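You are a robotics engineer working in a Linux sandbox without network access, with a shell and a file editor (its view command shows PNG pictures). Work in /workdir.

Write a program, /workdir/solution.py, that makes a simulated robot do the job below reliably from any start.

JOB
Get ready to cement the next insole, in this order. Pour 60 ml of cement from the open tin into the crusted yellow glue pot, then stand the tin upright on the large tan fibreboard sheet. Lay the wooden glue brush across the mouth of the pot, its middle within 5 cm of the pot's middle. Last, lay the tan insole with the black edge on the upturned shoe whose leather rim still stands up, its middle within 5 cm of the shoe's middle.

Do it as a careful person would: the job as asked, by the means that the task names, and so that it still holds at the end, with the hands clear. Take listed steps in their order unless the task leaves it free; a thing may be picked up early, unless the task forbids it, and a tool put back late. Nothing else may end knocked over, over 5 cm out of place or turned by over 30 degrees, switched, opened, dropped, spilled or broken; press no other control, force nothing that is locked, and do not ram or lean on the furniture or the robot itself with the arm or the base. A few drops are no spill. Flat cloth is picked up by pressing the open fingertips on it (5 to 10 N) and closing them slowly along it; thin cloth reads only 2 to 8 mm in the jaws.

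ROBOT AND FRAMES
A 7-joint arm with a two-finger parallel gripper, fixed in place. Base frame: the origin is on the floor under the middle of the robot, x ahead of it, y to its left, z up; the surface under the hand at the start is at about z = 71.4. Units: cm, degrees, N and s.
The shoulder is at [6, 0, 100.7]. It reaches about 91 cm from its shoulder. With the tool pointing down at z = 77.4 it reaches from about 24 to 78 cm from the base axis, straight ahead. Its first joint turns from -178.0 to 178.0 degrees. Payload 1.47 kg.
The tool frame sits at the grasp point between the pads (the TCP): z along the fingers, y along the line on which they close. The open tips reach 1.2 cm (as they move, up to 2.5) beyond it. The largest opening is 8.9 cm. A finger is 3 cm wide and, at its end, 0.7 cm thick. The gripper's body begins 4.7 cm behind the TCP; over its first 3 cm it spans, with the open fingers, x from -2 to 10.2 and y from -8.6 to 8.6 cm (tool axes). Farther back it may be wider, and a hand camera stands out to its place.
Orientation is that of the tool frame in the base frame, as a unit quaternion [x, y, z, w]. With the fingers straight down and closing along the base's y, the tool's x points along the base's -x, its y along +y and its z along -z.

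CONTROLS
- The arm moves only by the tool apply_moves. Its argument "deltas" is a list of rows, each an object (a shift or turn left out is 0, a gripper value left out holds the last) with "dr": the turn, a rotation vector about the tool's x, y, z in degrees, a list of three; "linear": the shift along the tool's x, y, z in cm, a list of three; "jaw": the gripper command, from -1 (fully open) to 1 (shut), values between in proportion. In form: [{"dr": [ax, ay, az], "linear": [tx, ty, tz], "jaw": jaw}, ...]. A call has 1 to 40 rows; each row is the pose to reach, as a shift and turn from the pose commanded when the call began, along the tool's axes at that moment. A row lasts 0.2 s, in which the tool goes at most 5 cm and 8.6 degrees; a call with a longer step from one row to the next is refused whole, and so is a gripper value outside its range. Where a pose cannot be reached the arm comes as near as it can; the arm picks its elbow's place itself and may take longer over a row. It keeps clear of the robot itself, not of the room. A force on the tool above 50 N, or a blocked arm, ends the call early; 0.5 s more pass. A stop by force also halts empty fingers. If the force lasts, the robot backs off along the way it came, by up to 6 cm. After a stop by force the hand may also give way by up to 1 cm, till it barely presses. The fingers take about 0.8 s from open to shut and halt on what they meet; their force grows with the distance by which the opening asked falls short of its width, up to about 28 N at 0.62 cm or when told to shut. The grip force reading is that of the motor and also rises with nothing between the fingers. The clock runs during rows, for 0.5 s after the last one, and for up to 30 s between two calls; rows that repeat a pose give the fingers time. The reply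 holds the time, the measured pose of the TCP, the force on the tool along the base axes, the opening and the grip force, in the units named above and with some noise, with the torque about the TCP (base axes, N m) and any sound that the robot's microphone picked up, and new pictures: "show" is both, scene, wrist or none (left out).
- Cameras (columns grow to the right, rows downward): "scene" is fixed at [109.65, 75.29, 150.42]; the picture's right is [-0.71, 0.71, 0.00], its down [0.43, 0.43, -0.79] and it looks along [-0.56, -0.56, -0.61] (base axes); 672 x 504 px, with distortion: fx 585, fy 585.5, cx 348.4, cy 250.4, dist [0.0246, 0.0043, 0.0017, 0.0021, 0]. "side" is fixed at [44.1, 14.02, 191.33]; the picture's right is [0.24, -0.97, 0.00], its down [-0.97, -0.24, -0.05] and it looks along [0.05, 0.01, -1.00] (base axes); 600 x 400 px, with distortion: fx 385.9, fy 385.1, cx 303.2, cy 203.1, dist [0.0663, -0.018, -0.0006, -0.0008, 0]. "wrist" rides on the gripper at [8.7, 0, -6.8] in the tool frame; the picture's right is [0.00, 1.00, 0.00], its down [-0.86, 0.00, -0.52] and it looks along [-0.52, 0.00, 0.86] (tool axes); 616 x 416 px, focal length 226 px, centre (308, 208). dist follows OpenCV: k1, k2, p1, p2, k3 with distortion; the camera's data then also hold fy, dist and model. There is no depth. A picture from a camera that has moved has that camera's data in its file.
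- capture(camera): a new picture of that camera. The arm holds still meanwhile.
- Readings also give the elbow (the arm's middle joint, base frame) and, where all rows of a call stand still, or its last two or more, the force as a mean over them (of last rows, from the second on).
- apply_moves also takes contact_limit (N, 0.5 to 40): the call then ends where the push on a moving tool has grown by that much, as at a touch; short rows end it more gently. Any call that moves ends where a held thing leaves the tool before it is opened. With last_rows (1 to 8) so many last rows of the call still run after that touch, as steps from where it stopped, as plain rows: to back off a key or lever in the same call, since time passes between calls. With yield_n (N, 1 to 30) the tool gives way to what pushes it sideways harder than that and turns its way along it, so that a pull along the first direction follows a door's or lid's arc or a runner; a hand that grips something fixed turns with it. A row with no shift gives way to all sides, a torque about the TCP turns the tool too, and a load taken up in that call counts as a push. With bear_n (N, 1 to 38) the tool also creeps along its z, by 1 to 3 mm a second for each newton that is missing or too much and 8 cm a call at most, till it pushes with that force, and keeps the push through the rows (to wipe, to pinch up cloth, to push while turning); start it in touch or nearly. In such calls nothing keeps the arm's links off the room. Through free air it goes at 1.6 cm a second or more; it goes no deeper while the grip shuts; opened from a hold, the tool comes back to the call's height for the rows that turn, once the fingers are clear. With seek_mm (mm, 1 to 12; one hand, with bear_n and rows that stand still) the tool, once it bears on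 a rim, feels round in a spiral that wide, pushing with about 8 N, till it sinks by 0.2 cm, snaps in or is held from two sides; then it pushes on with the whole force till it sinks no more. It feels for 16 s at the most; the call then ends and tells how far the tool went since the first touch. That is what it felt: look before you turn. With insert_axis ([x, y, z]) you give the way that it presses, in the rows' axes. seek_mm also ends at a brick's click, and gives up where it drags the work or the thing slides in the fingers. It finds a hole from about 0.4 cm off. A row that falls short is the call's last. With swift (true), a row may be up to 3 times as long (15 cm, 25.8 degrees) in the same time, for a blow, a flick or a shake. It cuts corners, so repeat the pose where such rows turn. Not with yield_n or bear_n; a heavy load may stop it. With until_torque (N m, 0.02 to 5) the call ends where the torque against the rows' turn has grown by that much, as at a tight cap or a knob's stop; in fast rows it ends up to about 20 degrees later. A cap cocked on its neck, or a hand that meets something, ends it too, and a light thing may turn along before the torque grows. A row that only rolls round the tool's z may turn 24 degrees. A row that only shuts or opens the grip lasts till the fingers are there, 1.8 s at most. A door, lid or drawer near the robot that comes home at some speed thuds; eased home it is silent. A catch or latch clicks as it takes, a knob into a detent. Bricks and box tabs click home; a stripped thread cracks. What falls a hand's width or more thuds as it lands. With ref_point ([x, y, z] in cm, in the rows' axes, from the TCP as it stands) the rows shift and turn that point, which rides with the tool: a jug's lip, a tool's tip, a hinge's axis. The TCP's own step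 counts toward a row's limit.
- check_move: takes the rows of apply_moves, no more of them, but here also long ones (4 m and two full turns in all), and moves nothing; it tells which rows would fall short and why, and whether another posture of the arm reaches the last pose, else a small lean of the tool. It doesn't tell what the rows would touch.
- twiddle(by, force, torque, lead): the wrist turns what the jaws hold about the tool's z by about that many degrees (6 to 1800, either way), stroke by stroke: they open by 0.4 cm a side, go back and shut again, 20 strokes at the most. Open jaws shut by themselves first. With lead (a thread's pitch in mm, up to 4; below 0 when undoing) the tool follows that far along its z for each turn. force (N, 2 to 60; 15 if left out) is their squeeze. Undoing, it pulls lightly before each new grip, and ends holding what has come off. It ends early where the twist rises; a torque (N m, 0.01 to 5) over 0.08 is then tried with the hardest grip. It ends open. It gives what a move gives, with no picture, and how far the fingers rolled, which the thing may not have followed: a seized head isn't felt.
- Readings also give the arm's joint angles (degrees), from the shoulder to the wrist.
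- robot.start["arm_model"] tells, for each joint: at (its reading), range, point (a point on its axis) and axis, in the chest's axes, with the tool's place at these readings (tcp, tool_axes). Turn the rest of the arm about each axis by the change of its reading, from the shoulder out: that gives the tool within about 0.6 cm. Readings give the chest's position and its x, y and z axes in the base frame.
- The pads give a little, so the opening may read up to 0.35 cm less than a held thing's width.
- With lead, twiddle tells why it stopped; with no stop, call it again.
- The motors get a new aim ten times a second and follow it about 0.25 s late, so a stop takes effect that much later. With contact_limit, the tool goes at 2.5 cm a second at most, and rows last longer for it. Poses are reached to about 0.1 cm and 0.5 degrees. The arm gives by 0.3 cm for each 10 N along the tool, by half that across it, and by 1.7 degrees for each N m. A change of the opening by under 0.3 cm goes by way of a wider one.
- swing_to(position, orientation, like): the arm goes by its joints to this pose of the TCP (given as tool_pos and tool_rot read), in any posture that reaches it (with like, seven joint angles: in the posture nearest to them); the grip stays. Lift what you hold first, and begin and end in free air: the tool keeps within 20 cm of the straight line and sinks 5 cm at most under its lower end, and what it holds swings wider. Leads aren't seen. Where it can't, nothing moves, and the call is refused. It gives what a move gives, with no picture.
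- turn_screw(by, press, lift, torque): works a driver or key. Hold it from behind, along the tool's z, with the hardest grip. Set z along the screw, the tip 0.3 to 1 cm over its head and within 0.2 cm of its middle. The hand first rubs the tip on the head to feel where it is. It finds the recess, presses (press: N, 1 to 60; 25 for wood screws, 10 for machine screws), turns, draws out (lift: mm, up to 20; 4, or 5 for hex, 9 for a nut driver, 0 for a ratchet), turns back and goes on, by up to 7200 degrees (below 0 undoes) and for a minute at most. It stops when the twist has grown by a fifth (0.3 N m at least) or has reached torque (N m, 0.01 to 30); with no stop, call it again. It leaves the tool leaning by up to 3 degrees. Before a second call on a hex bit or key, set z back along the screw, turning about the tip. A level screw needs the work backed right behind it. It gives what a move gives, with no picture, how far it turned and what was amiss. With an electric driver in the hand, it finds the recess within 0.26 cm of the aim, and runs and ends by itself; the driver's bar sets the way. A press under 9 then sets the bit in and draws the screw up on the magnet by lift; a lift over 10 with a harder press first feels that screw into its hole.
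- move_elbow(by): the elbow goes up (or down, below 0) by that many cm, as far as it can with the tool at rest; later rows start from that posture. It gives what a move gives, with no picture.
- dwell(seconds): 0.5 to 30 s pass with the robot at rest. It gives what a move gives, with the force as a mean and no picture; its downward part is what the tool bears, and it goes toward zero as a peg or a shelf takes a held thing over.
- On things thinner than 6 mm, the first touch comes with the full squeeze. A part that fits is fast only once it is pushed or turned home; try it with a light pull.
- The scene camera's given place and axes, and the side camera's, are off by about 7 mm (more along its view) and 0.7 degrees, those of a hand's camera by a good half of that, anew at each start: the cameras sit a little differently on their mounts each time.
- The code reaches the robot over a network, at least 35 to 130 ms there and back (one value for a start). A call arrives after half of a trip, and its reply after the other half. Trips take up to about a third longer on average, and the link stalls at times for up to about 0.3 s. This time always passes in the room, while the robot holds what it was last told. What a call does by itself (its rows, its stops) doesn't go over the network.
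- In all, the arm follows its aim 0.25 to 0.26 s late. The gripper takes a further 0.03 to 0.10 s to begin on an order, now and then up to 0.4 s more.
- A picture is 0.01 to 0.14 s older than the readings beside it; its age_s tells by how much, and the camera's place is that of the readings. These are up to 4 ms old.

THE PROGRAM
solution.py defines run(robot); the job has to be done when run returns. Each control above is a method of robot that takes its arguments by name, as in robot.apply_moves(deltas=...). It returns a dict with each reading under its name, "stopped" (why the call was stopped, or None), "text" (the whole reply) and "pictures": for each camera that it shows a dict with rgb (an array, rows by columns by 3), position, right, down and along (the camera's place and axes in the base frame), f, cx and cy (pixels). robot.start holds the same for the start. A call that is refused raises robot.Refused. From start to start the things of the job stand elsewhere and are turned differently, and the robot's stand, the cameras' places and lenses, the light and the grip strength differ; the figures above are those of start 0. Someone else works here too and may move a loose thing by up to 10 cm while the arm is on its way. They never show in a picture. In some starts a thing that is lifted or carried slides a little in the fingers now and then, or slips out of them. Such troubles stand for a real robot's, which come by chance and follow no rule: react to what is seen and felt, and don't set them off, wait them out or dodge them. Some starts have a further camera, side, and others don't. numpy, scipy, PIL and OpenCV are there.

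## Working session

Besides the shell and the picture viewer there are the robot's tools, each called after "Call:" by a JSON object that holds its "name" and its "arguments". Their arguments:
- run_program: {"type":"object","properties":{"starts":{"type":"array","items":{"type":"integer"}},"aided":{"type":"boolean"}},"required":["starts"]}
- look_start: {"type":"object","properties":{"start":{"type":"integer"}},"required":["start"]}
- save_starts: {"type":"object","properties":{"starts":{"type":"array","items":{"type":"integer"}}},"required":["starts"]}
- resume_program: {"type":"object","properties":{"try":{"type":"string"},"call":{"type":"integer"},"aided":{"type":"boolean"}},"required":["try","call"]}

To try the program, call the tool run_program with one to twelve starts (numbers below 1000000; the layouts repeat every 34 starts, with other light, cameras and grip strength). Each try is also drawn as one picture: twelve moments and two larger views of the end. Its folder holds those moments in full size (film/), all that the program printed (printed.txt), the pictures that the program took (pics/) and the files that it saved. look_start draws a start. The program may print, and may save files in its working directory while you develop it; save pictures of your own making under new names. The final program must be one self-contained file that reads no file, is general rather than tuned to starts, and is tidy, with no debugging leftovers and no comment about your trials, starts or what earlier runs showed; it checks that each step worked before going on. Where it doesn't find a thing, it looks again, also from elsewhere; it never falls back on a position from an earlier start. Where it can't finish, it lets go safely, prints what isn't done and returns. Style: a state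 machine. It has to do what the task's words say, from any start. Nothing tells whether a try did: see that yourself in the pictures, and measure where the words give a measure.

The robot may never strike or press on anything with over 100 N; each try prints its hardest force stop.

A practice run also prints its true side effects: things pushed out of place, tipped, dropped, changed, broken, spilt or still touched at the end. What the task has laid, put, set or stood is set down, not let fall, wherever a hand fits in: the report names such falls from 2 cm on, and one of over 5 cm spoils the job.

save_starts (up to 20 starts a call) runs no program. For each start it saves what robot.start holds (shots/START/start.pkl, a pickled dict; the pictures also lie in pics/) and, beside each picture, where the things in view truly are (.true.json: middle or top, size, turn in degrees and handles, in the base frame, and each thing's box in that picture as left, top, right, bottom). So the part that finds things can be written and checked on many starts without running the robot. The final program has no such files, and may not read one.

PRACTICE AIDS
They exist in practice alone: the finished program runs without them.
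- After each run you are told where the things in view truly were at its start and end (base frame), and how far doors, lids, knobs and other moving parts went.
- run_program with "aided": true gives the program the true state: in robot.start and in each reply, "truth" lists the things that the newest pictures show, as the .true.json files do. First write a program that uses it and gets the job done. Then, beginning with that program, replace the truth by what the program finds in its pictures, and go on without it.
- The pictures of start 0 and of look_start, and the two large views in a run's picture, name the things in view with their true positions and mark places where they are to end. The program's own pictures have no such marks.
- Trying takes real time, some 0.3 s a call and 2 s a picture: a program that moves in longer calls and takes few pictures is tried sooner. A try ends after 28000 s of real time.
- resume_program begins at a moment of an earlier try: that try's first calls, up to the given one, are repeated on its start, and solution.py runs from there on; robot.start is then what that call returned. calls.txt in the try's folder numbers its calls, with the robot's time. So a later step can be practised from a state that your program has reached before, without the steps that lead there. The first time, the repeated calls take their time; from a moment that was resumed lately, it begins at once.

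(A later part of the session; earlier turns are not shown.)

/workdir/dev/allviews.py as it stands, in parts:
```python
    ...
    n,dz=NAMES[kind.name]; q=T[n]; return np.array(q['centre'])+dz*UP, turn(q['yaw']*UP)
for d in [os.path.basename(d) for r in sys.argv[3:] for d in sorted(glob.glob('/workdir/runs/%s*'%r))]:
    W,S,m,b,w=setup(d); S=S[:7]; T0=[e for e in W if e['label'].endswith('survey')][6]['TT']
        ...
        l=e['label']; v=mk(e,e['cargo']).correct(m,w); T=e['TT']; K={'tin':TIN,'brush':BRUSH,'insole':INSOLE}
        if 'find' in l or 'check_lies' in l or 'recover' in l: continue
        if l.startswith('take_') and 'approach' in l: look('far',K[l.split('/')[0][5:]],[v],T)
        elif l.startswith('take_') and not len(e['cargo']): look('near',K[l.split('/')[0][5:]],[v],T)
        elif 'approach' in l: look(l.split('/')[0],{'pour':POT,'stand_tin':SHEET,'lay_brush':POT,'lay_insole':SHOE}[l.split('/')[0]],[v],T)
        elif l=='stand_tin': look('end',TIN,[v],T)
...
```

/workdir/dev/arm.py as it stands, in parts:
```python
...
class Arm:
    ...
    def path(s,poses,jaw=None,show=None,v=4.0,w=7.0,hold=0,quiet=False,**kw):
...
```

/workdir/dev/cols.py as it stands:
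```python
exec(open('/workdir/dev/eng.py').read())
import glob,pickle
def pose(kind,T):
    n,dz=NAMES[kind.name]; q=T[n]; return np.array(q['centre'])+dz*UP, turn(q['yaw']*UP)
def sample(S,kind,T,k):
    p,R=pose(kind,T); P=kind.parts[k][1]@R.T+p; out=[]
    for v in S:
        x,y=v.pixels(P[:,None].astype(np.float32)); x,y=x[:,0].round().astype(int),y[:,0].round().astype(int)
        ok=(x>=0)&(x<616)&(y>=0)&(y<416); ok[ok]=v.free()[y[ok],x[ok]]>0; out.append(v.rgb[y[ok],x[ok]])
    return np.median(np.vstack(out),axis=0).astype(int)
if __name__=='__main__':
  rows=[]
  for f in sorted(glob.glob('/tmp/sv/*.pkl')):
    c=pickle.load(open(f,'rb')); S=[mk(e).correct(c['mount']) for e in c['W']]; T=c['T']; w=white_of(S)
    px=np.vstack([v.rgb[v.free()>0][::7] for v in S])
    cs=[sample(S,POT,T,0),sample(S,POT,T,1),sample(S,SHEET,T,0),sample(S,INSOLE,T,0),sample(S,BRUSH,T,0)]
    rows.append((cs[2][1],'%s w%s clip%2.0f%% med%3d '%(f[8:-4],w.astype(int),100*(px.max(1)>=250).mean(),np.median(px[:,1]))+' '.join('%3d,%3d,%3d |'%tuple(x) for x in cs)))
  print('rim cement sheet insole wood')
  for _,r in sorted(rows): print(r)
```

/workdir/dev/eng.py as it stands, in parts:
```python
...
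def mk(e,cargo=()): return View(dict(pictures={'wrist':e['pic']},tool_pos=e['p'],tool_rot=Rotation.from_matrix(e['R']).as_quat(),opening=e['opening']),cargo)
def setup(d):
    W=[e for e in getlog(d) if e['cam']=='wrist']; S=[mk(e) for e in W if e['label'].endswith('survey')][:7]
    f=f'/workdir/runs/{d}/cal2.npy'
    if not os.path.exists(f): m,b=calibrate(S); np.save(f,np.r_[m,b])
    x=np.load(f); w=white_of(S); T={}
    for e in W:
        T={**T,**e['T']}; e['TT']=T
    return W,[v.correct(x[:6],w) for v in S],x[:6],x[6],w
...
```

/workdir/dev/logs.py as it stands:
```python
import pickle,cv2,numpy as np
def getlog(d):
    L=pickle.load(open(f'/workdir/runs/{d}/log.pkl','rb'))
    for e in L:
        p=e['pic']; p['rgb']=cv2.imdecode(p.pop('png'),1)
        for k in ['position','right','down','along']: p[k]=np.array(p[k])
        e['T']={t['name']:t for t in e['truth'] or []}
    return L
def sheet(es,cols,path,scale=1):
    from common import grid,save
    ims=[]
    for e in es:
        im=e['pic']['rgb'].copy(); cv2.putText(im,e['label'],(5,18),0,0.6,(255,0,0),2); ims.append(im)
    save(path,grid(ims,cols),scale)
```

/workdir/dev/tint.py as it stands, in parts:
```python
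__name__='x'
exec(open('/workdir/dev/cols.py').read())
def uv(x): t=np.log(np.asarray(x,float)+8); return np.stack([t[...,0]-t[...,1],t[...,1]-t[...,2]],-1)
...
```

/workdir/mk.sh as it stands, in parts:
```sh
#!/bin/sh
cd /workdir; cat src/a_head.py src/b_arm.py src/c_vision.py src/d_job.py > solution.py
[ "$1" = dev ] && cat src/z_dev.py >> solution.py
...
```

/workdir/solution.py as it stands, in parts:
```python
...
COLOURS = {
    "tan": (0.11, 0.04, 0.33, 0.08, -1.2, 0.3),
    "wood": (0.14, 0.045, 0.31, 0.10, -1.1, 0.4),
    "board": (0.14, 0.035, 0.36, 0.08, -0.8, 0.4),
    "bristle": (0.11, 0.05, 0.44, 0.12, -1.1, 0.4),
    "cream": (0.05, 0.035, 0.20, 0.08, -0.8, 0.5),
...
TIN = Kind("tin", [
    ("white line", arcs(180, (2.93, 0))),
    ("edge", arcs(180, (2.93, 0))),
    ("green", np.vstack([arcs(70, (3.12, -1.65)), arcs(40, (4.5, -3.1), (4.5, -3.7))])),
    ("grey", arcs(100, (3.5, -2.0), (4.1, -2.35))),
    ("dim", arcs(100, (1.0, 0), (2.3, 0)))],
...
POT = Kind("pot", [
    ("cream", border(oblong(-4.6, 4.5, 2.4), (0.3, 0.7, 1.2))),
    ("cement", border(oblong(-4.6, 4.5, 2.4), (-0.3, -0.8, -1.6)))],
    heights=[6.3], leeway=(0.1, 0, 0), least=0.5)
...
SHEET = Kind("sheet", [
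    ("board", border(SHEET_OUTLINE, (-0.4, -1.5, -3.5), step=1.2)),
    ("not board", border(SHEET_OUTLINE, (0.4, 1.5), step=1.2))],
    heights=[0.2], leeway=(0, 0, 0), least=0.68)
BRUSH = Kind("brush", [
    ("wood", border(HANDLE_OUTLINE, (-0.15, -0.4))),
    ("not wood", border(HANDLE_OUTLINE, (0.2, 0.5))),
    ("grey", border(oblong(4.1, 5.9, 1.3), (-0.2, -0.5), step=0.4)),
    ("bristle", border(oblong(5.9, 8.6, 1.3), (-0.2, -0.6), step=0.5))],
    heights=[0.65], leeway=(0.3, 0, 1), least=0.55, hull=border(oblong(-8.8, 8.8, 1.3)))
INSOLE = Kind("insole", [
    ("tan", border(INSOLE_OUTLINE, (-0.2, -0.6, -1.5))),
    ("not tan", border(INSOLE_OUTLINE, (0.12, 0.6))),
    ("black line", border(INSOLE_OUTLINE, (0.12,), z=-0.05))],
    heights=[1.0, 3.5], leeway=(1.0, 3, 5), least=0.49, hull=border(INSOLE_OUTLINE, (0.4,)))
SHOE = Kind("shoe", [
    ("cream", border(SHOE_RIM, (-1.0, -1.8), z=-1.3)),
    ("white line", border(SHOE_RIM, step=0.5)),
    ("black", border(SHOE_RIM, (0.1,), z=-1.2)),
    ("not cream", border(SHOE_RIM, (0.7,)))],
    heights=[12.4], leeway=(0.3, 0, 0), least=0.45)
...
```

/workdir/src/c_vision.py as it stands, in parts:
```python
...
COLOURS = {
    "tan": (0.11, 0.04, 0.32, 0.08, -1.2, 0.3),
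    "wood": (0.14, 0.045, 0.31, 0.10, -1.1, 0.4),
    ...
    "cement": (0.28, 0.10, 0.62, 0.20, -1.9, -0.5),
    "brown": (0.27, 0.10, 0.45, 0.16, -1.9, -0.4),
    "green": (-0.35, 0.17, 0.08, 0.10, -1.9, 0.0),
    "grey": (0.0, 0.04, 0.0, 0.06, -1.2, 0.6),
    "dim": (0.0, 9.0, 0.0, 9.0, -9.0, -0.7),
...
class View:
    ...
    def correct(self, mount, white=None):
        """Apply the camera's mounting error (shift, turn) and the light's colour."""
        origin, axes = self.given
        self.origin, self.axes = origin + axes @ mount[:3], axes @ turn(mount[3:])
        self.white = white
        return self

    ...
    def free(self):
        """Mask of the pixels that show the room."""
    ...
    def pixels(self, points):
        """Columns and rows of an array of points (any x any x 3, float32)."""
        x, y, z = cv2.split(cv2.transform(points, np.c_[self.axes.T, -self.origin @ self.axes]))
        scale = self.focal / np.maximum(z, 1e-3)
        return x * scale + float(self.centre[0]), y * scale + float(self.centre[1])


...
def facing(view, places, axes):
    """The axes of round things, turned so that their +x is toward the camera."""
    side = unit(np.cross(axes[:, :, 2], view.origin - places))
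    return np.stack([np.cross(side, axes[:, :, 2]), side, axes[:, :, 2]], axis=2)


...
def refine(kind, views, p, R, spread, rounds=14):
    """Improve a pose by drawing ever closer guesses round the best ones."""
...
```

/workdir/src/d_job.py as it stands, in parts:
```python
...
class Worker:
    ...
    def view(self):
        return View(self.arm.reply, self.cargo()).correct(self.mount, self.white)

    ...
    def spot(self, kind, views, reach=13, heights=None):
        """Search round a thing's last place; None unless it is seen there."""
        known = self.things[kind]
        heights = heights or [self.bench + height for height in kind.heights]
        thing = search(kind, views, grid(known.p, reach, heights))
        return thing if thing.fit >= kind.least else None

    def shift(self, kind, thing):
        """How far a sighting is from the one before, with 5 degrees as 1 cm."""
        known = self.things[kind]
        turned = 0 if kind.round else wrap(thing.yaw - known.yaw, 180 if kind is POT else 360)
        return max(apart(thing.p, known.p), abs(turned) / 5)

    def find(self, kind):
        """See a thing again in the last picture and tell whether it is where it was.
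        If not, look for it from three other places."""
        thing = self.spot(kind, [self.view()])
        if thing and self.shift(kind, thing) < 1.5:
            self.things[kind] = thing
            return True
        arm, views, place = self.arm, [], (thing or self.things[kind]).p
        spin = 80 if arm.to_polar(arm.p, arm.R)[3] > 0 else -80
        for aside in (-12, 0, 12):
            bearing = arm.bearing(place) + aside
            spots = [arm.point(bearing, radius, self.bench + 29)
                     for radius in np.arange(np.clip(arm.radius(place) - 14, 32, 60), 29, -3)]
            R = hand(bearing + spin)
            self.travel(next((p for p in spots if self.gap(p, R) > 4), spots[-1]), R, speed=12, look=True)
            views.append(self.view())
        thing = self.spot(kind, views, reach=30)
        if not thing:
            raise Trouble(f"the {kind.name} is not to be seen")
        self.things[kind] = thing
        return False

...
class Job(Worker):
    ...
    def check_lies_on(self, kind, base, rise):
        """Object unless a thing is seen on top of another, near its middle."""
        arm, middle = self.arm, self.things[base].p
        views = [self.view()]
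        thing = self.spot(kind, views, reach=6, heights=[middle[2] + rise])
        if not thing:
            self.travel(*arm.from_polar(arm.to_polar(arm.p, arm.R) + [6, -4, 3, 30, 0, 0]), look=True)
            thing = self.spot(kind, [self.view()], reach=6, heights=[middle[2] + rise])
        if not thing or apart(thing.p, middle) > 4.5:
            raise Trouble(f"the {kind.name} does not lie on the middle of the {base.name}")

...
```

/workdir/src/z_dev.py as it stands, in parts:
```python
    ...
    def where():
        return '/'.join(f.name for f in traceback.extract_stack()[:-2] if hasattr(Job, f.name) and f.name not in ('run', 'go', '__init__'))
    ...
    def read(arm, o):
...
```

```bash
cd /workdir; cat > dev/partcols.py <<'E'
__name__='x'
exec(open('/workdir/dev/cols.py').read())
from collections import defaultdict
res=defaultdict(list)
def add(name,kind,views,p,R):
    t=refine(kind,views,p,R,kind.spread/3,rounds=5)
    for layer,P in kind.parts:
        vals=[];fits=[]
        for v in views:
            Rr=facing(v,t.p[None],t.R[None])[0] if kind.round else t.R
            x,y=v.pixels((P@Rr.T+t.p)[:,None].astype(np.float32)); x,y=x[:,0].round().astype(int),y[:,0].round().astype(int)
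            ok=(x>=0)&(x<616)&(y>=0)&(y<416); ok[ok]=v.free()[y[ok],x[ok]]>0
            vals.append(cv2.GaussianBlur(v.rgb,(0,0),.6)[y[ok],x[ok]]); fits.append(v.layer(layer)[y[ok],x[ok]])
        vals=np.vstack(vals)
        if len(vals)<3: continue
        tt=np.log((vals+8.)/(views[0].white+8)); m=np.median(np.c_[tt[:,0]-tt[:,1],tt[:,1]-tt[:,2],tt[:,1]],0)
        res[kind.name,layer,name].append([*m,np.nanmean(np.concatenate(fits))])
for d in [os.path.basename(d) for r in sys.argv[1:] for d in sorted(glob.glob('/workdir/runs/%s*'%r))]:
    W,S,m,b,w=setup(d); T0=[e for e in W if e['label'].endswith('survey')][6]['TT']
    for kind in (TIN,POT,SHEET,BRUSH,INSOLE,SHOE): add('survey',kind,S,*pose(kind,T0))
    for e in W:
        l=e['label']; v=mk(e,e['cargo']).correct(m,w); T=e['TT']; K={'tin':TIN,'brush':BRUSH,'insole':INSOLE}
        if 'find' in l or 'check_lies' in l or 'recover' in l: continue
        k=None
        if l.startswith('take_') and 'approach' in l: n,k='far',K[l.split('/')[0][5:]]
        elif l.startswith('take_') and not len(e['cargo']): n,k='near',K[l.split('/')[0][5:]]
        elif 'approach' in l: n,k='far',{'pour':POT,'stand_tin':SHEET,'lay_brush':POT,'lay_insole':SHOE}[l.split('/')[0]]
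        if k: add(n,k,[v],*pose(k,T))
        if len(e['cargo']) and e['opening']>0.3:
            kind=TIN if e['opening']<1.3 else BRUSH if e['opening']<3 else INSOLE; H=e['cargo'][0]
            A=np.linalg.lstsq(np.c_[kind.hull,np.ones(len(kind.hull))],H,rcond=None)[0]; x,y=A[0],A[1]; Rh=np.c_[x,y,np.cross(x,y)]; ph=A[3]
            add('hold' if e['R'][2,2]<-.8 else 'tilted',kind,[mk(e).correct(m,w)],e['p']+e['R']@ph,e['R']@Rh)
np.set_printoptions(precision=3,suppress=True)
for k,a in sorted(res.items()):
    a=np.array(a); c=COLOURS.get(k[1].replace('not ',''))
    print('%-7s %-10s %-7s'%k,'u %6.3f±%.3f v %6.3f±%.3f b %5.2f±%.2f fit %.2f min %.2f'%(*np.c_[a.mean(0),a.std(0)].ravel()[:7],a[:,3].min()), c if c and k[2]=='far' and 'not' not in k[1] else '') if c else 0
E
OMP_NUM_THREADS=1 python3 dev/partcols.py 024_start13 024_start140 024_start143 024_start17 021_start12 021_start13
```

```text
brush   bristle    far     u  0.119±0.008 v  0.435±0.023 b -0.16±0.05 fit 0.83 min 0.77 (0.11, 0.05, 0.44, 0.12, -1.1, 0.4)
brush   bristle    hold    u  0.160±0.014 v  0.498±0.027 b -0.58±0.14 fit 0.46 min 0.17 
brush   bristle    near    u  0.141±0.007 v  0.494±0.017 b -0.38±0.08 fit 0.62 min 0.42 
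brush   bristle    survey  u  0.114±0.009 v  0.386±0.025 b -0.19±0.04 fit 0.71 min 0.59 
brush   grey       far     u  0.015±0.007 v  0.017±0.009 b -0.64±0.05 fit 0.79 min 0.61 (0.0, 0.04, 0.0, 0.06, -1.2, 0.6)
brush   grey       hold    u  0.017±0.008 v  0.030±0.018 b -0.75±0.08 fit 0.74 min 0.45 
brush   grey       near    u  0.022±0.008 v  0.048±0.008 b -0.78±0.06 fit 0.59 min 0.44 
brush   grey       survey  u  0.004±0.005 v  0.006±0.007 b -0.08±0.15 fit 0.78 min 0.66 
brush   not wood   far     u  0.030±0.006 v  0.056±0.012 b -0.30±0.04 fit 0.94 min 0.91 
brush   not wood   hold    u  0.043±0.020 v  0.100±0.070 b -0.35±0.14 fit 0.88 min 0.82 
brush   not wood   near    u  0.029±0.007 v  0.052±0.011 b -0.43±0.06 fit 0.95 min 0.92 
brush   not wood   survey  u  0.038±0.007 v  0.077±0.014 b -0.21±0.04 fit 0.90 min 0.84 
brush   wood       far     u  0.137±0.009 v  0.301±0.017 b -0.10±0.04 fit 0.90 min 0.79 (0.14, 0.045, 0.31, 0.1, -1.1, 0.4)
brush   wood       hold    u  0.168±0.009 v  0.358±0.021 b -0.32±0.08 fit 0.59 min 0.43 
brush   wood       near    u  0.151±0.008 v  0.324±0.018 b -0.18±0.06 fit 0.68 min 0.60 
brush   wood       survey  u  0.124±0.010 v  0.259±0.020 b -0.11±0.02 fit 0.67 min 0.55 
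insole  not tan    far     u  0.112±0.011 v  0.214±0.033 b -0.87±0.11 fit 0.74 min 0.70 
insole  not tan    hold    u  0.097±0.054 v  0.092±0.063 b -1.21±0.21 fit 0.90 min 0.80 
insole  not tan    near    u  0.086±0.016 v  0.105±0.019 b -0.83±0.13 fit 0.79 min 0.75 
insole  not tan    survey  u  0.115±0.006 v  0.289±0.022 b -0.70±0.05 fit 0.61 min 0.57 
insole  tan        far     u  0.112±0.005 v  0.315±0.018 b -0.23±0.06 fit 0.86 min 0.79 (0.11, 0.04, 0.32, 0.08, -1.2, 0.3)
insole  tan        hold    u  0.132±0.014 v  0.360±0.029 b -0.44±0.19 fit 0.61 min 0.37 
insole  tan        near    u  0.116±0.005 v  0.329±0.016 b -0.25±0.06 fit 0.80 min 0.67 
insole  tan        survey  u  0.112±0.005 v  0.313±0.018 b -0.21±0.01 fit 0.86 min 0.82 
pot     cement     far     u  0.281±0.011 v  0.668±0.025 b -0.70±0.05 fit 0.80 min 0.66 (0.28, 0.1, 0.62, 0.2, -1.9, -0.5)
pot     cement     survey  u  0.281±0.011 v  0.664±0.025 b -0.75±0.07 fit 0.62 min 0.56 
pot     cream      far     u  0.052±0.004 v  0.190±0.010 b -0.01±0.05 fit 0.77 min 0.72 (0.05, 0.035, 0.2, 0.08, -0.8, 0.5)
pot     cream      survey  u  0.054±0.003 v  0.198±0.009 b -0.02±0.02 fit 0.77 min 0.72 
sheet   board      far     u  0.150±0.009 v  0.359±0.019 b -0.12±0.05 fit 0.85 min 0.62 (0.14, 0.035, 0.35, 0.08, -0.8, 0.4)
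sheet   board      survey  u  0.147±0.009 v  0.353±0.018 b -0.14±0.02 fit 0.75 min 0.62 
sheet   not board  far     u  0.093±0.007 v  0.171±0.011 b -0.10±0.05 fit 0.94 min 0.87 
sheet   not board  survey  u  0.097±0.006 v  0.179±0.009 b -0.12±0.03 fit 0.91 min 0.83 
shoe    black      far     u  0.123±0.017 v  0.221±0.026 b -1.39±0.07 fit 0.63 min 0.56 (0.0, 0.25, 0.0, 0.35, -9.0, -1.0)
shoe    black      survey  u  0.116±0.014 v  0.148±0.024 b -1.47±0.06 fit 0.66 min 0.59 
shoe    cream      far     u  0.073±0.005 v  0.231±0.011 b -0.16±0.05 fit 0.64 min 0.44 (0.05, 0.035, 0.2, 0.08, -0.8, 0.5)
shoe    cream      survey  u  0.068±0.004 v  0.219±0.011 b -0.15±0.03 fit 0.61 min 0.51 
shoe    not cream  far     u  0.113±0.007 v  0.139±0.029 b -0.52±0.07 fit 0.92 min 0.89 
shoe    not cream  survey  u  0.101±0.006 v  0.157±0.016 b -0.75±0.11 fit 0.84 min 0.79 
tin     dim        far     u  0.238±0.021 v  0.337±0.046 b -1.74±0.08 fit 1.00 min 0.99 (0.0, 9.0, 0.0, 9.0, -9.0, -0.7)
tin     dim        hold    u  0.233±0.032 v  0.332±0.063 b -1.79±0.49 fit 1.00 min 0.99 
tin     dim        near    u  0.156±0.028 v  0.221±0.045 b -1.87±0.11 fit 1.00 min 0.99 
tin     dim        survey  u  0.225±0.021 v  0.308±0.037 b -1.68±0.05 fit 0.98 min 0.91 
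tin     dim        tilted  u  0.161±0.029 v  0.208±0.031 b -2.19±0.13 fit 0.98 min 0.92 
tin     green      far     u -0.033±0.009 v  0.038±0.011 b -0.30±0.05 fit 0.30 min 0.25 (-0.35, 0.17, 0.08, 0.1, -1.9, 0.0)
tin     green      hold    u -0.282±0.082 v  0.151±0.044 b -0.77±0.31 fit 0.47 min 0.25 
tin     green      near    u -0.105±0.014 v  0.053±0.015 b -0.38±0.07 fit 0.45 min 0.40 
tin     green      survey  u -0.062±0.024 v  0.077±0.018 b -0.59±0.13 fit 0.25 min 0.20 
tin     green      tilted  u -0.327±0.062 v  0.165±0.017 b -0.48±0.05 fit 0.42 min 0.29 
tin     grey       far     u  0.005±0.003 v  0.011±0.003 b -0.04±0.04 fit 0.88 min 0.82 (0.0, 0.04, 0.0, 0.06, -1.2, 0.6)
tin     grey       hold    u  0.011±0.008 v  0.019±0.012 b -0.27±0.18 fit 0.84 min 0.50 
tin     grey       near    u  0.007±0.002 v  0.013±0.003 b -0.09±0.06 fit 0.86 min 0.77 
tin     grey       survey  u  0.007±0.003 v  0.018±0.005 b -0.22±0.07 fit 0.83 min 0.74 
tin     grey       tilted  u  0.021±0.009 v  0.036±0.012 b -0.51±0.06 fit 0.54 min 0.39 
```

```bash
cd /workdir; python3 - <<'E'
s=open('src/c_vision.py').read()
a=s.index('    "tan": ('); b=s.index('    "brown": (')
s=s[:a]+'''    "tan": (0.12, 0.04, 0.325, 0.08, -1.2, 0.3),
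    "wood": (0.15, 0.05, 0.32, 0.10, -1.1, 0.4),
    "board": (0.15, 0.04, 0.36, 0.08, -0.8, 0.4),
    "bristle": (0.13, 0.05, 0.46, 0.12, -1.1, 0.4),
    "cream": (0.06, 0.035, 0.21, 0.08, -0.8, 0.5),
    "cement": (0.28, 0.10, 0.65, 0.20, -1.9, -0.5),
'''+s[b:]
s=s.replace('"grey": (0.0, 0.04, 0.0, 0.06,','"grey": (0.015, 0.04, 0.03, 0.065,')
open('src/c_vision.py','w').write(s)
s=open('src/d_job.py').read()
s=s.replace('''        thing = self.spot(kind, [self.view()])
        if thing and self.shift(kind, thing) < 1.5:
            self.things[kind] = thing
            return True
''','''        views = [self.view()]
        close, thing = self.spot(kind, views, reach=1), self.spot(kind, views)
        if close and self.shift(kind, close) < 1.5 and (not thing or close.fit > thing.fit - 0.06):
            self.things[kind] = close
            return True
''')
open('src/d_job.py','w').write(s)
E
export OMP_NUM_THREADS=1; R="024_start138 024_start139 024_start140 024_start170 024_start179 021_start127 021_start132"
(python3 dev/allviews.py src/c_vision.py 240 $R 021_start130 > /tmp/o1.txt 2>&1 &) ; (python3 dev/allviews.py src/c_vision.py 0 $R 024_start141 024_start146 023_start247 > /tmp/o2.txt 2>&1 &)
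for d in runs/016_* runs/020_start1* runs/021_start1* runs/024_*; do echo -n "$(basename $d) "; grep -h "weigh " $d/log.txt | awk '{printf "%s@%s ", $2, $4}'; grep -h depth $d/log.txt | awk '{printf "d%s ", $2}'; echo; done; grep -h "lean" runs/024_start142/log.txt; cat runs/024_start142/printed.txt | head; ls runs/024_start142
```

```text
016_start110 2.650@79.0 2.370@79.0 2.110@81.8 
016_start113 2.647@79.0 2.335@79.0 2.170@81.4 
016_start116 
016_start118 2.637@79.0 2.325@79.0 2.150@81.4 
016_start119 2.610@79.0 2.400@79.0 2.160@82.7 2.065@83.4 
016_start120 2.643@79.0 2.380@79.0 2.180@82.0 2.080@82.5 
016_start121 2.623@79.0 2.320@79.0 2.180@81.5 2.040@82.3 
016_start122 2.623@79.0 2.380@79.0 2.110@82.3 
016_start123 2.613@79.0 2.175@79.0 1.915@79.8 
016_start124 2.620@79.0 2.360@79.0 2.140@82.1 
016_start125 2.663@79.0 2.290@79.0 2.190@80.6 
016_start126 2.640@79.0 2.325@79.0 2.195@81.4 2.065@82.1 
020_start116 2.610@79.0 2.427@79.0 d1.82 d1.14 dself.neck_depth() d"solution.py", d= d"solution.py", 
020_start123 2.610@79.0 2.397@79.0 d1.93 d1.31 dself.neck_depth() d"solution.py", d= d"solution.py", 
021_start123 2.632@79.0 2.445@79.0 2.175@83.0 2.098@82.7 d1.81 d1.96 d2.00 d2.02 
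021_start127 2.618@79.0 2.420@79.0 2.135@83.0 2.083@82.0 d1.91 d1.98 d1.95 d1.96 
021_start128 2.645@79.0 2.440@79.0 2.158@83.0 2.065@82.0 d1.85 d1.95 d1.99 d1.96 
021_start129 2.630@79.0 2.408@79.0 2.125@83.0 2.095@82.0 d1.85 d1.93 d1.96 d1.94 
021_start130 2.610@79.0 2.370@79.0 2.178@83.0 2.092@83.6 d1.91 d1.96 d1.95 d1.95 
021_start131 2.615@79.0 2.347@79.0 2.147@82.3 2.000@82.2 d1.61 d1.90 d1.90 d1.90 
021_start132 2.613@79.0 2.412@79.0 2.092@83.0 d1.77 d1.80 d1.82 
021_start133 2.657@79.0 2.390@79.0 2.203@82.3 2.092@82.6 d1.88 d1.92 d1.96 d1.99 
021_start134 2.647@79.0 2.428@79.0 2.075@83.0 d1.89 d2.00 d2.05 
024_start138 2.638@79.0 2.323@79.0 2.145@81.0 2.085@80.6 d1.90 d1.99 d1.93 d2.08 
024_start139 2.645@79.0 2.480@79.0 2.343@83.0 2.138@86.5 2.040@85.6 d1.85 d2.11 d2.12 d2.06 d2.03 
024_start140 2.627@79.0 2.400@79.0 2.157@83.0 2.092@82.6 d1.72 d1.90 d1.91 d1.88 
024_start141 
024_start142 2.642@79.0 2.385@79.0 2.183@82.6 2.018@82.6 d1.83 d1.92 d1.95 d1.94 
024_start143 2.625@79.0 2.447@79.0 2.152@83.0 2.020@82.2 d1.84 d1.86 d1.88 d1.94 
024_start146 
024_start151 2.613@79.0 2.400@79.0 2.103@83.0 2.020@82.0 d1.86 d2.03 d1.97 d2.02 
024_start168 2.635@79.0 2.360@79.0 2.117@82.1 d1.88 d1.91 d1.91 
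024_start170 2.635@79.0 2.370@79.0 2.150@82.4 2.035@81.8 d1.89 d1.85 d1.84 d1.91 
024_start179 2.640@79.0 2.455@79.0 2.215@83.0 2.052@83.5 d1.82 d1.96 d1.89 d1.92 
      lean 64.87 for 180 s, wanted 79.00 t 276.8 [26.0, 44.0, 7.0, 103.0, -58.0, -39.0, -62.0]
      lean 78.89 for 6 s, wanted 79.00 t 286.7 [27.0, 53.0, 6.0, 105.0, -45.0, -59.0, -78.0]
      lean 65.05 for 2 s, wanted 79.00 t 291.8 [26.0, 44.0, 7.0, 104.0, -58.0, -39.0, -62.0]
      lean 65.05 for 120 s, wanted 79.00 t 413.9 [26.0, 44.0, 7.0, 104.0, -58.0, -39.0, -62.0]
      lean 82.53 for 6 s, wanted 82.57 t 426.3 [27.0, 56.0, 6.0, 104.0, -43.0, -64.0, -80.0]
      lean 64.87 for 2 s, wanted 82.57 t 431.8 [26.0, 44.0, 7.0, 103.0, -59.0, -39.0, -62.0]
      lean 64.87 for 120 s, wanted 82.57 t 553.9 [26.0, 44.0, 7.0, 103.0, -59.0, -39.0, -62.0]
      lean 82.75 for 6 s, wanted 82.63 t 566.4 [26.0, 56.0, 6.0, 104.0, -44.0, -64.0, -80.0]
      lean 65.13 for 2 s, wanted 82.63 t 571.7 [26.0, 44.0, 7.0, 104.0, -58.0, -39.0, -63.0]
      lean 65.13 for 120 s, wanted 82.63 t 693.8 [26.0, 44.0, 7.0, 104.0, -58.0, -39.0, -63.0]
      set_down lean 9 gap 3.7 hold [-0.1, -2.6, 0.7]
      set_down lean 10 gap 2.1 hold [-0.2, 0.0, 2.2]
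      set_down lean 18 gap 37.3 hold [-2.7, -0.4, 2.4]
calls.txt
film
film.png
log.pkl
log.txt
pics
printed.txt
solution.py
```

```bash
cd /workdir; python3 - <<'E'
import sys,glob,os,re; sys.path.insert(0,'dev')
from logs import *
for d in sorted(glob.glob('runs/021_start1*')+glob.glob('runs/024_*')):
    L=[e for e in getlog(os.path.basename(d)) if e['label']=='pour' and e['R'][2,2]>-0.6]
    if not L: continue
    out=[]
    for e in L[1:]:
        t=e['T'].get('cement tin'); c=e['R'].T@(np.array(t['centre'])-e['p']); out.append('%d/%.1f (%.1f %.1f %.1f) o%.2f'%(t['tilt'],np.degrees(np.arccos(-e['R'][2,2])),*c,e['opening']))
    w=[float(x) for x in re.findall(r'weigh ([\d.]+)',open(d+'/log.txt').read())]
    le=re.findall(r'lean ([\d.]+) for 6 s',open(d+'/log.txt').read())
    print(d[-3:],' | '.join(out),np.round(-np.diff(w)/.0089).tolist(),le)
print(L[-1]['T']['cement tin'],L[-1]['T'].get('yellow glue pot'))
E
cat /tmp/o1.txt /tmp/o2.txt | grep "<<<\|brush\|sheet"
```

```text
123 63/65.0 (0.0 -2.7 6.2) o0.78 | 63/65.0 (0.0 -2.7 6.1) o0.78 | 63/64.9 (0.0 -2.7 6.1) o0.78 [21.0, 30.0, 9.0] []
127 63/65.2 (-0.0 -2.7 6.1) o0.81 | 63/65.0 (-0.0 -2.7 6.1) o0.81 | 63/64.9 (-0.0 -2.7 6.2) o0.81 [22.0, 32.0, 6.0] []
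128 63/64.9 (0.1 -2.7 6.1) o0.81 | 63/64.9 (0.0 -2.8 6.0) o0.85 | 63/65.1 (0.1 -2.8 6.1) o0.80 [23.0, 32.0, 10.0] []
129 63/65.0 (0.0 -2.7 6.2) o0.83 | 63/64.9 (0.1 -2.7 6.1) o0.83 | 63/64.9 (0.0 -2.8 6.1) o0.79 [25.0, 32.0, 3.0] []
130 63/65.2 (0.0 -2.7 6.1) o0.83 | 63/65.1 (0.0 -2.7 6.1) o0.83 | 63/65.1 (-0.0 -2.7 6.1) o0.83 [27.0, 22.0, 10.0] []
131 59/65.1 (0.2 -3.0 6.1) o0.88 | 64/64.9 (0.3 -2.6 6.4) o0.77 | 64/65.1 (0.3 -2.6 6.4) o0.77 [30.0, 22.0, 17.0] []
132 63/65.0 (-0.0 -2.7 6.2) o0.81 | 63/65.0 (-0.1 -2.7 6.2) o0.81 [23.0, 36.0] []
133 63/64.9 (-0.1 -2.7 6.1) o0.79 | 63/65.0 (-0.0 -2.7 6.1) o0.79 | 63/65.0 (-0.0 -2.7 6.1) o0.79 [30.0, 21.0, 12.0] []
134 63/65.0 (0.1 -2.7 6.2) o0.80 | 63/64.9 (0.1 -2.7 6.1) o0.80 [25.0, 40.0] []
138 63/65.0 (0.0 -2.7 6.2) o0.80 | 63/65.0 (0.0 -2.7 6.2) o0.80 | 64/65.0 (0.0 -2.7 6.2) o0.80 [35.0, 20.0, 7.0] ['78.89', '81.05', '80.39']
139 61/64.9 (0.1 -2.9 6.1) o0.85 | 60/65.0 (0.1 -3.1 6.0) o0.87 | 60/64.8 (0.1 -3.0 6.0) o0.88 | 60/64.9 (-0.0 -2.9 6.1) o0.88 [19.0, 15.0, 23.0, 11.0] ['79.12', '82.96', '86.70', '85.70']
140 63/64.9 (-0.0 -2.6 6.1) o0.77 | 63/65.2 (0.0 -2.7 6.1) o0.77 | 63/65.0 (-0.0 -2.7 6.1) o0.77 [26.0, 27.0, 7.0] ['79.36', '82.83', '82.41']
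142 63/64.8 (-0.0 -2.7 6.1) o0.80 | 63/65.2 (-0.1 -2.7 6.2) o0.80 | 63/64.8 (-0.0 -2.7 6.1) o0.80 [29.0, 23.0, 19.0] ['78.89', '82.53', '82.75']
143 64/65.1 (-0.1 -2.6 6.2) o0.75 | 63/64.9 (-0.0 -2.7 6.1) o0.75 | 63/64.8 (-0.0 -2.6 6.2) o0.75 [20.0, 33.0, 15.0] ['78.75', '82.95', '82.15']
151 63/65.1 (0.1 -2.8 6.2) o0.83 | 63/65.0 (0.1 -2.7 6.2) o0.83 | 63/65.1 (0.1 -2.7 6.1) o0.83 [24.0, 33.0, 9.0] ['78.77', '83.07', '81.79']
168 64/64.9 (0.1 -2.7 6.2) o0.79 | 64/65.2 (0.1 -2.7 6.2) o0.79 [31.0, 27.0] ['78.81', '81.83']
170 64/64.9 (0.0 -2.6 6.2) o0.79 | 64/65.0 (0.0 -2.7 6.2) o0.79 | 64/65.0 (0.1 -2.6 6.2) o0.79 [30.0, 25.0, 13.0] ['79.25', '82.25', '81.70']
179 63/65.0 (-0.1 -2.7 6.1) o0.85 | 63/65.0 (-0.0 -2.8 6.2) o0.85 | 63/65.2 (-0.0 -2.8 6.1) o0.85 [21.0, 27.0, 18.0] ['78.94', '82.72', '83.31']
{'name': 'cement tin', 'centre': [10.9, 59.9, 84.6], 'size': [9.0, 9.0, 11.0], 'yaw': 116.0, 'tilt': 63, 'foot_top_z': [78.0, 91.2]} {'name': 'yellow glue pot', 'centre': [13.5, 53.5, 75.3], 'size': [12.1, 7.8, 6.6], 'yaw': -75.0, 'tilt': 0, 'foot_top_z': [72.0, 78.6]}
```

```bash
cd /workdir; for n in 024_start139 021_start131 024_start179 024_start143; do echo $n; grep -E "#.*(pour|take_tin/take |stand_tin)|HOLD|depth" runs/$n/log.txt | cut -c1-100 | head -24; done; cat /tmp/o1.txt /tmp/o2.txt | grep "<<<\|brush\|sheet"
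```

```text
024_start139
  62 #9 take_tin/take [29, 9, -36, 124, 7, 49, -95] 2.56
   HOLD 0.7 cement tin take_tin/take 1
  76 #10 take_tin/take [32, 4, -39, 117, 2, 60, -92] 0.8
  82 #11 pour/approach/travel [60, 14, -13, 101, 4, 65, -90] 0.85
  85 #12 pour [62, 36, -10, 68, 6, 77, -93] 0.85
      depth 1.85
  97 #13 pour [16, 38, 22, 111, -51, -32, -74] 0.85
 100 #14 pour [14, 46, 22, 105, -56, -32, -73] 0.85
      depth 2.11
 422 #15 pour [13, 46, 23, 105, -57, -32, -73] 0.87
      depth 2.12
 563 #16 pour [15, 45, 22, 106, -56, -33, -73] 0.88
      depth 2.06
 704 #17 pour [15, 45, 21, 105, -57, -33, -71] 0.88
      depth 2.03
 861 #18 stand_tin/approach/travel [81, 32, -35, 79, 19, 75, 79] 0.77
 866 #19 stand_tin/travel [66, 49, -22, 63, 18, 62, 82] 0.77
 878 #20 stand_tin [68, 37, -22, 73, 15, 64, 82] 8.9
   HOLD 2.4 glue brush take_brush/take 1
   HOLD 2.0 leather-backed tan insole take_insole/take 6
021_start131
  60 #9 take_tin/take [-4, 0, 0, 134, 0, 47, -90] 2.57
   HOLD 0.8 cement tin take_tin/take 1
  75 #10 take_tin/take [-4, -6, -1, 128, 0, 59, -90] 0.79
  80 #11 pour/approach/travel [26, 8, 27, 109, -4, 64, -85] 0.79
  83 #12 pour [35, 24, 30, 90, -12, 69, -82] 0.79
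      depth 1.61
  95 #13 pour [38, 31, 1, 122, -42, -42, -70] 0.88
  98 #14 pour [34, 38, 1, 116, -46, -44, -69] 0.88
      depth 1.90
 422 #15 pour [35, 38, 1, 116, -46, -44, -70] 0.77
      depth 1.90
 562 #16 pour [35, 38, 1, 117, -44, -44, -71] 0.77
      depth 1.90
 719 #17 stand_tin/approach/travel [83, 24, -30, 90, 12, 69, 82] 0.77
 724 #18 stand_tin/travel [70, 49, -25, 63, 20, 67, 81] 0.77
 737 #19 stand_tin [72, 38, -25, 70, 16, 70, 81] 8.92
   HOLD 2.4 glue brush take_brush/take 0
   HOLD 1.9 leather-backed tan insole take_insole/take 6
024_start179
  62 #9 take_tin/take [38, 17, -29, 114, 11, 52, -98] 2.57
   HOLD 0.7 cement tin take_tin/take 1
  76 #10 take_tin/take [37, 12, -28, 108, 7, 62, -95] 0.85
  84 #11 pour/approach/travel [78, -11, 5, 129, 2, 62, -89] 0.85
  88 #12 pour [88, 36, 9, 69, -6, 76, -87] 0.85
      depth 1.82
  99 #13 pour [78, 23, -14, 135, -59, -56, -66] 0.85
 102 #14 pour [74, 31, -14, 130, -60, -60, -67] 0.85
      depth 1.96
 426 #15 pour [74, 31, -13, 130, -60, -59, -68] 0.85
      depth 1.89
 566 #16 pour [74, 32, -14, 129, -60, -60, -67] 0.85
      depth 1.92
 724 #17 stand_tin/approach/travel [94, 3, 0, 114, 0, 63, 90] 0.84
 728 #18 stand_tin/travel [94, 32, -2, 86, 1, 62, 89] 0.84
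 741 #19 stand_tin [94, 24, -1, 89, 0, 68, 89] 8.87
   HOLD 2.4 glue brush take_brush/take 0
   HOLD 2.0 leather-backed tan insole take_insole/take 7
024_start143
  62 #9 take_tin/take [21, 14, -40, 119, 12, 51, -98] 2.56
   HOLD 0.7 cement tin take_tin/take 2
  72 #10 take_tin/take [21, 7, -40, 114, 5, 61, -94] 0.8
  78 #11 pour/approach/travel [56, 8, -12, 109, 2, 63, -89] 0.75
  81 #12 pour [56, 36, -5, 68, 4, 76, -92] 0.75
      depth 1.84
  92 #13 pour [8, 36, 24, 117, -59, -36, -72] 0.75
  95 #14 pour [7, 43, 23, 111, -63, -36, -72] 0.75
      depth 1.86
 418 #15 pour [7, 43, 23, 111, -63, -36, -71] 0.75
      depth 1.88
 558 #16 pour [8, 43, 22, 111, -62, -36, -72] 0.75
      depth 1.94
 715 #17 stand_tin/approach/travel [88, 27, -44, 91, 20, 71, 78] 0.75
 719 #18 stand_tin/travel [67, 50, -30, 61, 24, 71, 79] 0.75
 732 #19 stand_tin [70, 40, -30, 68, 20, 74, 80] 8.86
   HOLD 2.4 glue brush take_brush/take 0
   HOLD 2.4 leather-backed tan insole take_insole/take 10
   HOLD 2.7 leather-backed tan insole lay_insole 8
```

```bash
cd /workdir; cat > dev/flow.py <<'E'
import numpy as np,glob,re,os
from scipy.optimize import least_squares
D=[]
for d in sorted(glob.glob('/workdir/runs/021_start1*')+glob.glob('/workdir/runs/024_*')):
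    t=open(d+'/log.txt').read(); w=re.findall(r'weigh ([\d.]+) tilt ([\d.]+)',t); le=re.findall(r'lean ([\d.]+) for 6 s',t)
    if not w: continue
    w=np.array(w,float); D.append((d[-3:],np.array(le,float) if le else w[1:,1],(2.631-w[1:,0])/.0089))
def spell(V,th,g,hold=7.0):
    th0,s,k,p=g; T=np.r_[np.arange(70,th,6*.1),np.full(int(hold/.1),th),np.arange(th,70,-10*.1)]
    for x in T:
        E=s*(x-th0)-V
        if E>0: V+=min(E,.1*k*(E/20)**p)
    return V
if __name__=='__main__':
  for p in (1,1.5,2,3):
    n=len(D); m=sum(len(x[1]) for x in D)
    def res(x):
        g=[x[0],x[1],np.exp(x[2]),p]; off=x[3:3+n]; e=x[3+n:]; r=[]; j=0
        for i,(name,th,V) in enumerate(D):
            v=0
            for a,b in zip(th,V): v=spell(v,a+off[i]+e[j],g); j+=1; r.append((v-b)/1.6)
        return np.r_[r,off/np.array([3 if x[0]=='139' else .5 for x in D]),e/.3]
    f=least_squares(res,np.r_[74,7,1,np.zeros(n+m)],diff_step=None,x_scale=1,jac='3-point',max_nfev=15)
    print(p,np.round(f.x[:3],2),'chi2 %.1f of %d'%(2*f.cost,m),'offs',np.round(f.x[3:3+n],1).tolist(),'max e',np.abs(f.x[3+n:]).max().round(2))
E
OMP_NUM_THREADS=1 python3 dev/flow.py;  cat /tmp/o1.txt /tmp/o2.txt | grep "<<<\|brush\|sheet"
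```

```text
1 [73.63  8.39  0.8 ] chi2 109.8 of 52 offs [-0.7, -0.2, -0.3, -0.2, -0.7, 0.6, 0.2, -0.4, 0.3, 1.1, -3.4, -0.4, 0.0, 0.0, 0.4, 0.8, 0.4, -0.7] max e 0.61
1.5 [72.41  8.3   0.17] chi2 106.3 of 52 offs [-0.7, -0.3, -0.3, -0.2, -0.7, 0.6, 0.2, -0.4, 0.3, 1.0, -3.4, -0.4, 0.1, 0.0, 0.4, 0.8, 0.4, -0.7] max e 0.59
2 [71.15  8.24 -0.62] chi2 104.7 of 52 offs [-0.7, -0.3, -0.3, -0.3, -0.6, 0.6, 0.2, -0.4, 0.2, 1.0, -3.4, -0.4, 0.1, 0.0, 0.4, 0.8, 0.4, -0.7] max e 0.57
3 [68.73  8.21 -2.54] chi2 103.1 of 52 offs [-0.7, -0.3, -0.3, -0.3, -0.6, 0.6, 0.2, -0.3, 0.2, 1.0, -3.4, -0.4, 0.1, -0.0, 0.4, 0.8, 0.4, -0.7] max e 0.58
```

```bash
cd /workdir; cat /tmp/o1.txt /tmp/o2.txt | grep "<<<\|brush\|sheet"; cat > dev/policy.py <<'E'
import numpy as np
G={1:(73.63,8.39,np.exp(.8),1),2:(71.15,8.24,np.exp(-.62),2),3:(68.73,8.21,np.exp(-2.54),3)}
def spell(V,th,g,hold,up=6):
    th0,s,k,p=g
    for x in np.r_[np.arange(68,th,up*.1),np.full(int(round(hold/.1)),th),np.arange(th,68,-10*.1)]:
        E=s*(x-th0)-V
        if E>0: V+=min(E,.1*k*(E/20)**p)
    return V
class World:
    def __init__(s,r,g):
        s.r,s.g,s.V=r,g,0; s.off=r.normal(0,.55); s.sag=-r.uniform(2,4.5)*(r.random()<.15); s.bias=r.normal(0,1.3); s.n=0
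    def go(s,th,hold,up=6):
        if s.r.random()<.08: s.sag=0
        s.n+=1; s.V=spell(s.V,th+s.off+s.sag+s.r.normal(0,.5),s.g,hold+1,up); s.th=th; return s.V+s.bias+s.r.normal(0,1.6)
def A(w):
    t,P=79,0
    while P<57.5 and t<=90:
        b,P=P,w.go(t,6); t+=np.clip((.85*(60-P)-.3*(P-b))/5,-1,4)
def B(base,rate,frac,over,stop,gain,most=7):
    def f(w):
        P,t=0,base
        while P<stop and t+P/8.3<=90 and w.n<12:
            sec=np.clip(frac*(60-P)/rate-over,0,most); exp=rate*(sec+over)
            b,P=P,w.go(t+P/8.3,sec); t+=np.clip(gain*(exp-(P-b))/(exp+10),-1.5,2.5)
    return f
def test(name,f):
    out=''
    for p,g in G.items():
        r=np.random.default_rng(0); W=[World(r,g) for _ in range(400)]; [f(w) for w in W]; V=np.array([w.V for w in W])
        out+=' | %.1f±%.1f >5: %2.0f%% >8: %.1f%% n%.1f t%.0f/%.0f'%(V.mean(),V.std(),100*(abs(V-60)>5).mean(),100*(abs(V-60)>8).mean(),np.mean([w.n for w in W]),np.mean([w.th for w in W]),max(w.th for w in W))
    print(name.ljust(30),out,flush=True)
if __name__=='__main__':
    test('A',A)
    for a in [(79,3.6,.8,1.5,57.5,6),(79,3.6,.7,1.5,57.5,6),(78,3,.8,1.5,57.5,5),(78,3,.8,1.5,58,5),(77,2.3,.8,1.5,58,4,10),(78,3.2,.8,1.5,57.5,5,9),(78,3.2,.9,1.5,57.5,5,9)]: test(str(a),B(*a))
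E
python3 dev/policy.py
```

```text
A                               | 62.6±4.1 >5: 25% >8: 8.2% n2.9 t83/88 | 62.9±4.0 >5: 29% >8: 7.2% n2.8 t83/88 | 63.0±3.9 >5: 29% >8: 7.5% n2.8 t83/88
(79, 3.6, 0.8, 1.5, 57.5, 6)    | 62.1±3.3 >5: 19% >8: 3.2% n2.8 t85/90 | 62.6±3.8 >5: 25% >8: 5.8% n2.8 t85/90 | 62.6±3.8 >5: 31% >8: 5.2% n2.8 t85/90
(79, 3.6, 0.7, 1.5, 57.5, 6)    | 61.5±3.0 >5: 12% >8: 2.5% n3.1 t86/90 | 61.7±3.7 >5: 16% >8: 4.2% n3.0 t85/90 | 61.8±3.9 >5: 18% >8: 4.0% n3.0 t85/90
(78, 3, 0.8, 1.5, 57.5, 5)      | 61.6±3.0 >5: 12% >8: 2.0% n3.2 t85/90 | 61.9±3.3 >5: 15% >8: 3.2% n3.2 t85/90 | 62.0±3.4 >5: 15% >8: 4.0% n3.2 t85/90
(78, 3, 0.8, 1.5, 58, 5)        | 61.8±3.2 >5: 14% >8: 2.2% n3.3 t85/90 | 62.1±3.2 >5: 18% >8: 4.0% n3.3 t85/90 | 62.3±3.3 >5: 20% >8: 5.2% n3.3 t85/90
(77, 2.3, 0.8, 1.5, 58, 4, 10)  | 61.9±3.0 >5: 13% >8: 2.5% n3.3 t84/89 | 61.8±3.0 >5: 14% >8: 2.0% n3.4 t84/89 | 61.8±3.1 >5: 14% >8: 2.0% n3.4 t84/89
(78, 3.2, 0.8, 1.5, 57.5, 5, 9)  | 62.0±3.5 >5: 16% >8: 3.2% n3.0 t85/90 | 62.7±3.8 >5: 22% >8: 5.5% n3.0 t85/89 | 62.8±4.1 >5: 24% >8: 6.2% n3.0 t85/89
(78, 3.2, 0.9, 1.5, 57.5, 5, 9)  | 62.7±3.5 >5: 27% >8: 4.0% n2.8 t85/89 | 63.1±3.9 >5: 35% >8: 7.0% n2.8 t85/90 | 63.5±4.0 >5: 38% >8: 9.5% n2.8 t85/89
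```

```bash
cd /workdir; pgrep -fa allviews; cat > dev/policy2.py <<'E'
import numpy as np,sys
from scipy.optimize import differential_evolution
N=900; G=np.array([(73.63,8.39,np.exp(.8),1),(71.15,8.24,np.exp(-.62),2),(68.73,8.21,np.exp(-2.54),3)]); th0,s,k,p=G[np.arange(N)%3].T
r=np.random.default_rng(1); off=r.normal(0,.55,N); sag0=-r.uniform(2,4.5,N)*(r.random(N)<.15); bias=r.normal(0,1.3,N); SW=r.random((10,N))<.08; EN=r.normal(0,.5,(10,N)); WN=r.normal(0,1.6,(10,N)); k=k*np.exp(r.normal(0,.1,N))
def spell(V,th,hold):
    seg=[(th-x,1/6) for x in np.arange(11.5,0,-1)]+[(th,(hold+1)/10)]*10+[(th-x,.1) for x in np.arange(.5,12,1)]
    for x,dt in seg:
        E=np.maximum(s*(x-th0)-V,0); V=V+np.minimum(E,dt*k*(E/20)**p)
    return V
def run(policy,x):
    V=np.zeros(N); P=np.zeros(N); sag=sag0.copy(); n=np.zeros(N); top=np.zeros(N); g=policy(x); th,hold,stop=next(g); on=np.ones(N,bool)
    for i in range(10):
        on&=(P<stop)&(th<=90); 
        if not on.any(): break
        sag=np.where(SW[i],0,sag); V=np.where(on,spell(V,th+off+sag+EN[i],hold),V); n+=on; top=np.where(on,np.maximum(top,th),top)
        b=P; P=np.where(on,V+bias+WN[i],P); th,hold,stop=g.send((P,P-b))
    return V,n,top
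def A(x):
    t0,H,frac,a,d,stop,hi=x; t=np.full(N,t0)
    while 1:
        P,got=yield t,H,stop; t=t+np.clip((frac*(60-P)-a*got)/d,-2,hi)
def B(x):
    t0,most,frac,rate,over,stop,gain,d=x; t=np.full(N,t0); P=np.zeros(N)
    while 1:
        sec=np.clip(frac*(60-P)/rate-over,0,most); exp=rate*(sec+over)
        P,got=yield t+P/d,sec,stop; t=t+gain*(exp-got)
def show(f,x):
    V,n,top=run(f,x); print(np.round(x,2).tolist(),'%.1f±%.1f >5: %.1f%% >8: %.1f%% n%.1f top %.1f/%.1f'%(V.mean(),V.std(),100*(abs(V-60)>5).mean(),100*(abs(V-60)>8).mean(),n.mean(),top.mean(),np.percentile(top,99)),flush=True)
def cost(x,f):
    V,n,top=run(f,x); return np.mean((V-60)**4)**.25+.12*n.mean()+.04*top.mean()
if __name__=='__main__':
    show(A,[79,6,.85,.3,5,57.5,4])
    for f,b in ((A,[(76,82),(0,12),(.3,1.2),(0,1),(2,9),(54,60),(2,6)]),(B,[(75,81),(3,14),(.4,1),(1.5,5),(0,3),(54,60),(0,.25),(7,16)])):
        show(f,differential_evolution(cost,b,args=(f,),maxiter=22,popsize=8,seed=0,polish=False).x)
E
time OMP_NUM_THREADS=1 python3 dev/policy2.py;  cat /tmp/o1.txt /tmp/o2.txt | grep "<<<\|brush\|sheet\|rror"
```

```text
[79.0, 6.0, 0.85, 0.3, 5.0, 57.5, 4.0] 62.8±4.3 >5: 26.6% >8: 8.0% n2.8 top 83.2/87.0
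[79.71, 0.31, 0.42, 0.99, 4.58, 59.86, 2.97] 60.0±1.8 >5: 1.2% >8: 0.0% n9.4 top 83.5/87.7
[79.63, 9.04, 0.54, 2.22, 1.33, 58.24, 0.05, 13.45] 60.0±2.1 >5: 1.8% >8: 0.1% n4.4 top 83.3/86.1
real	1m9.307s
user	0m45.306s
sys	0m0.107s
```

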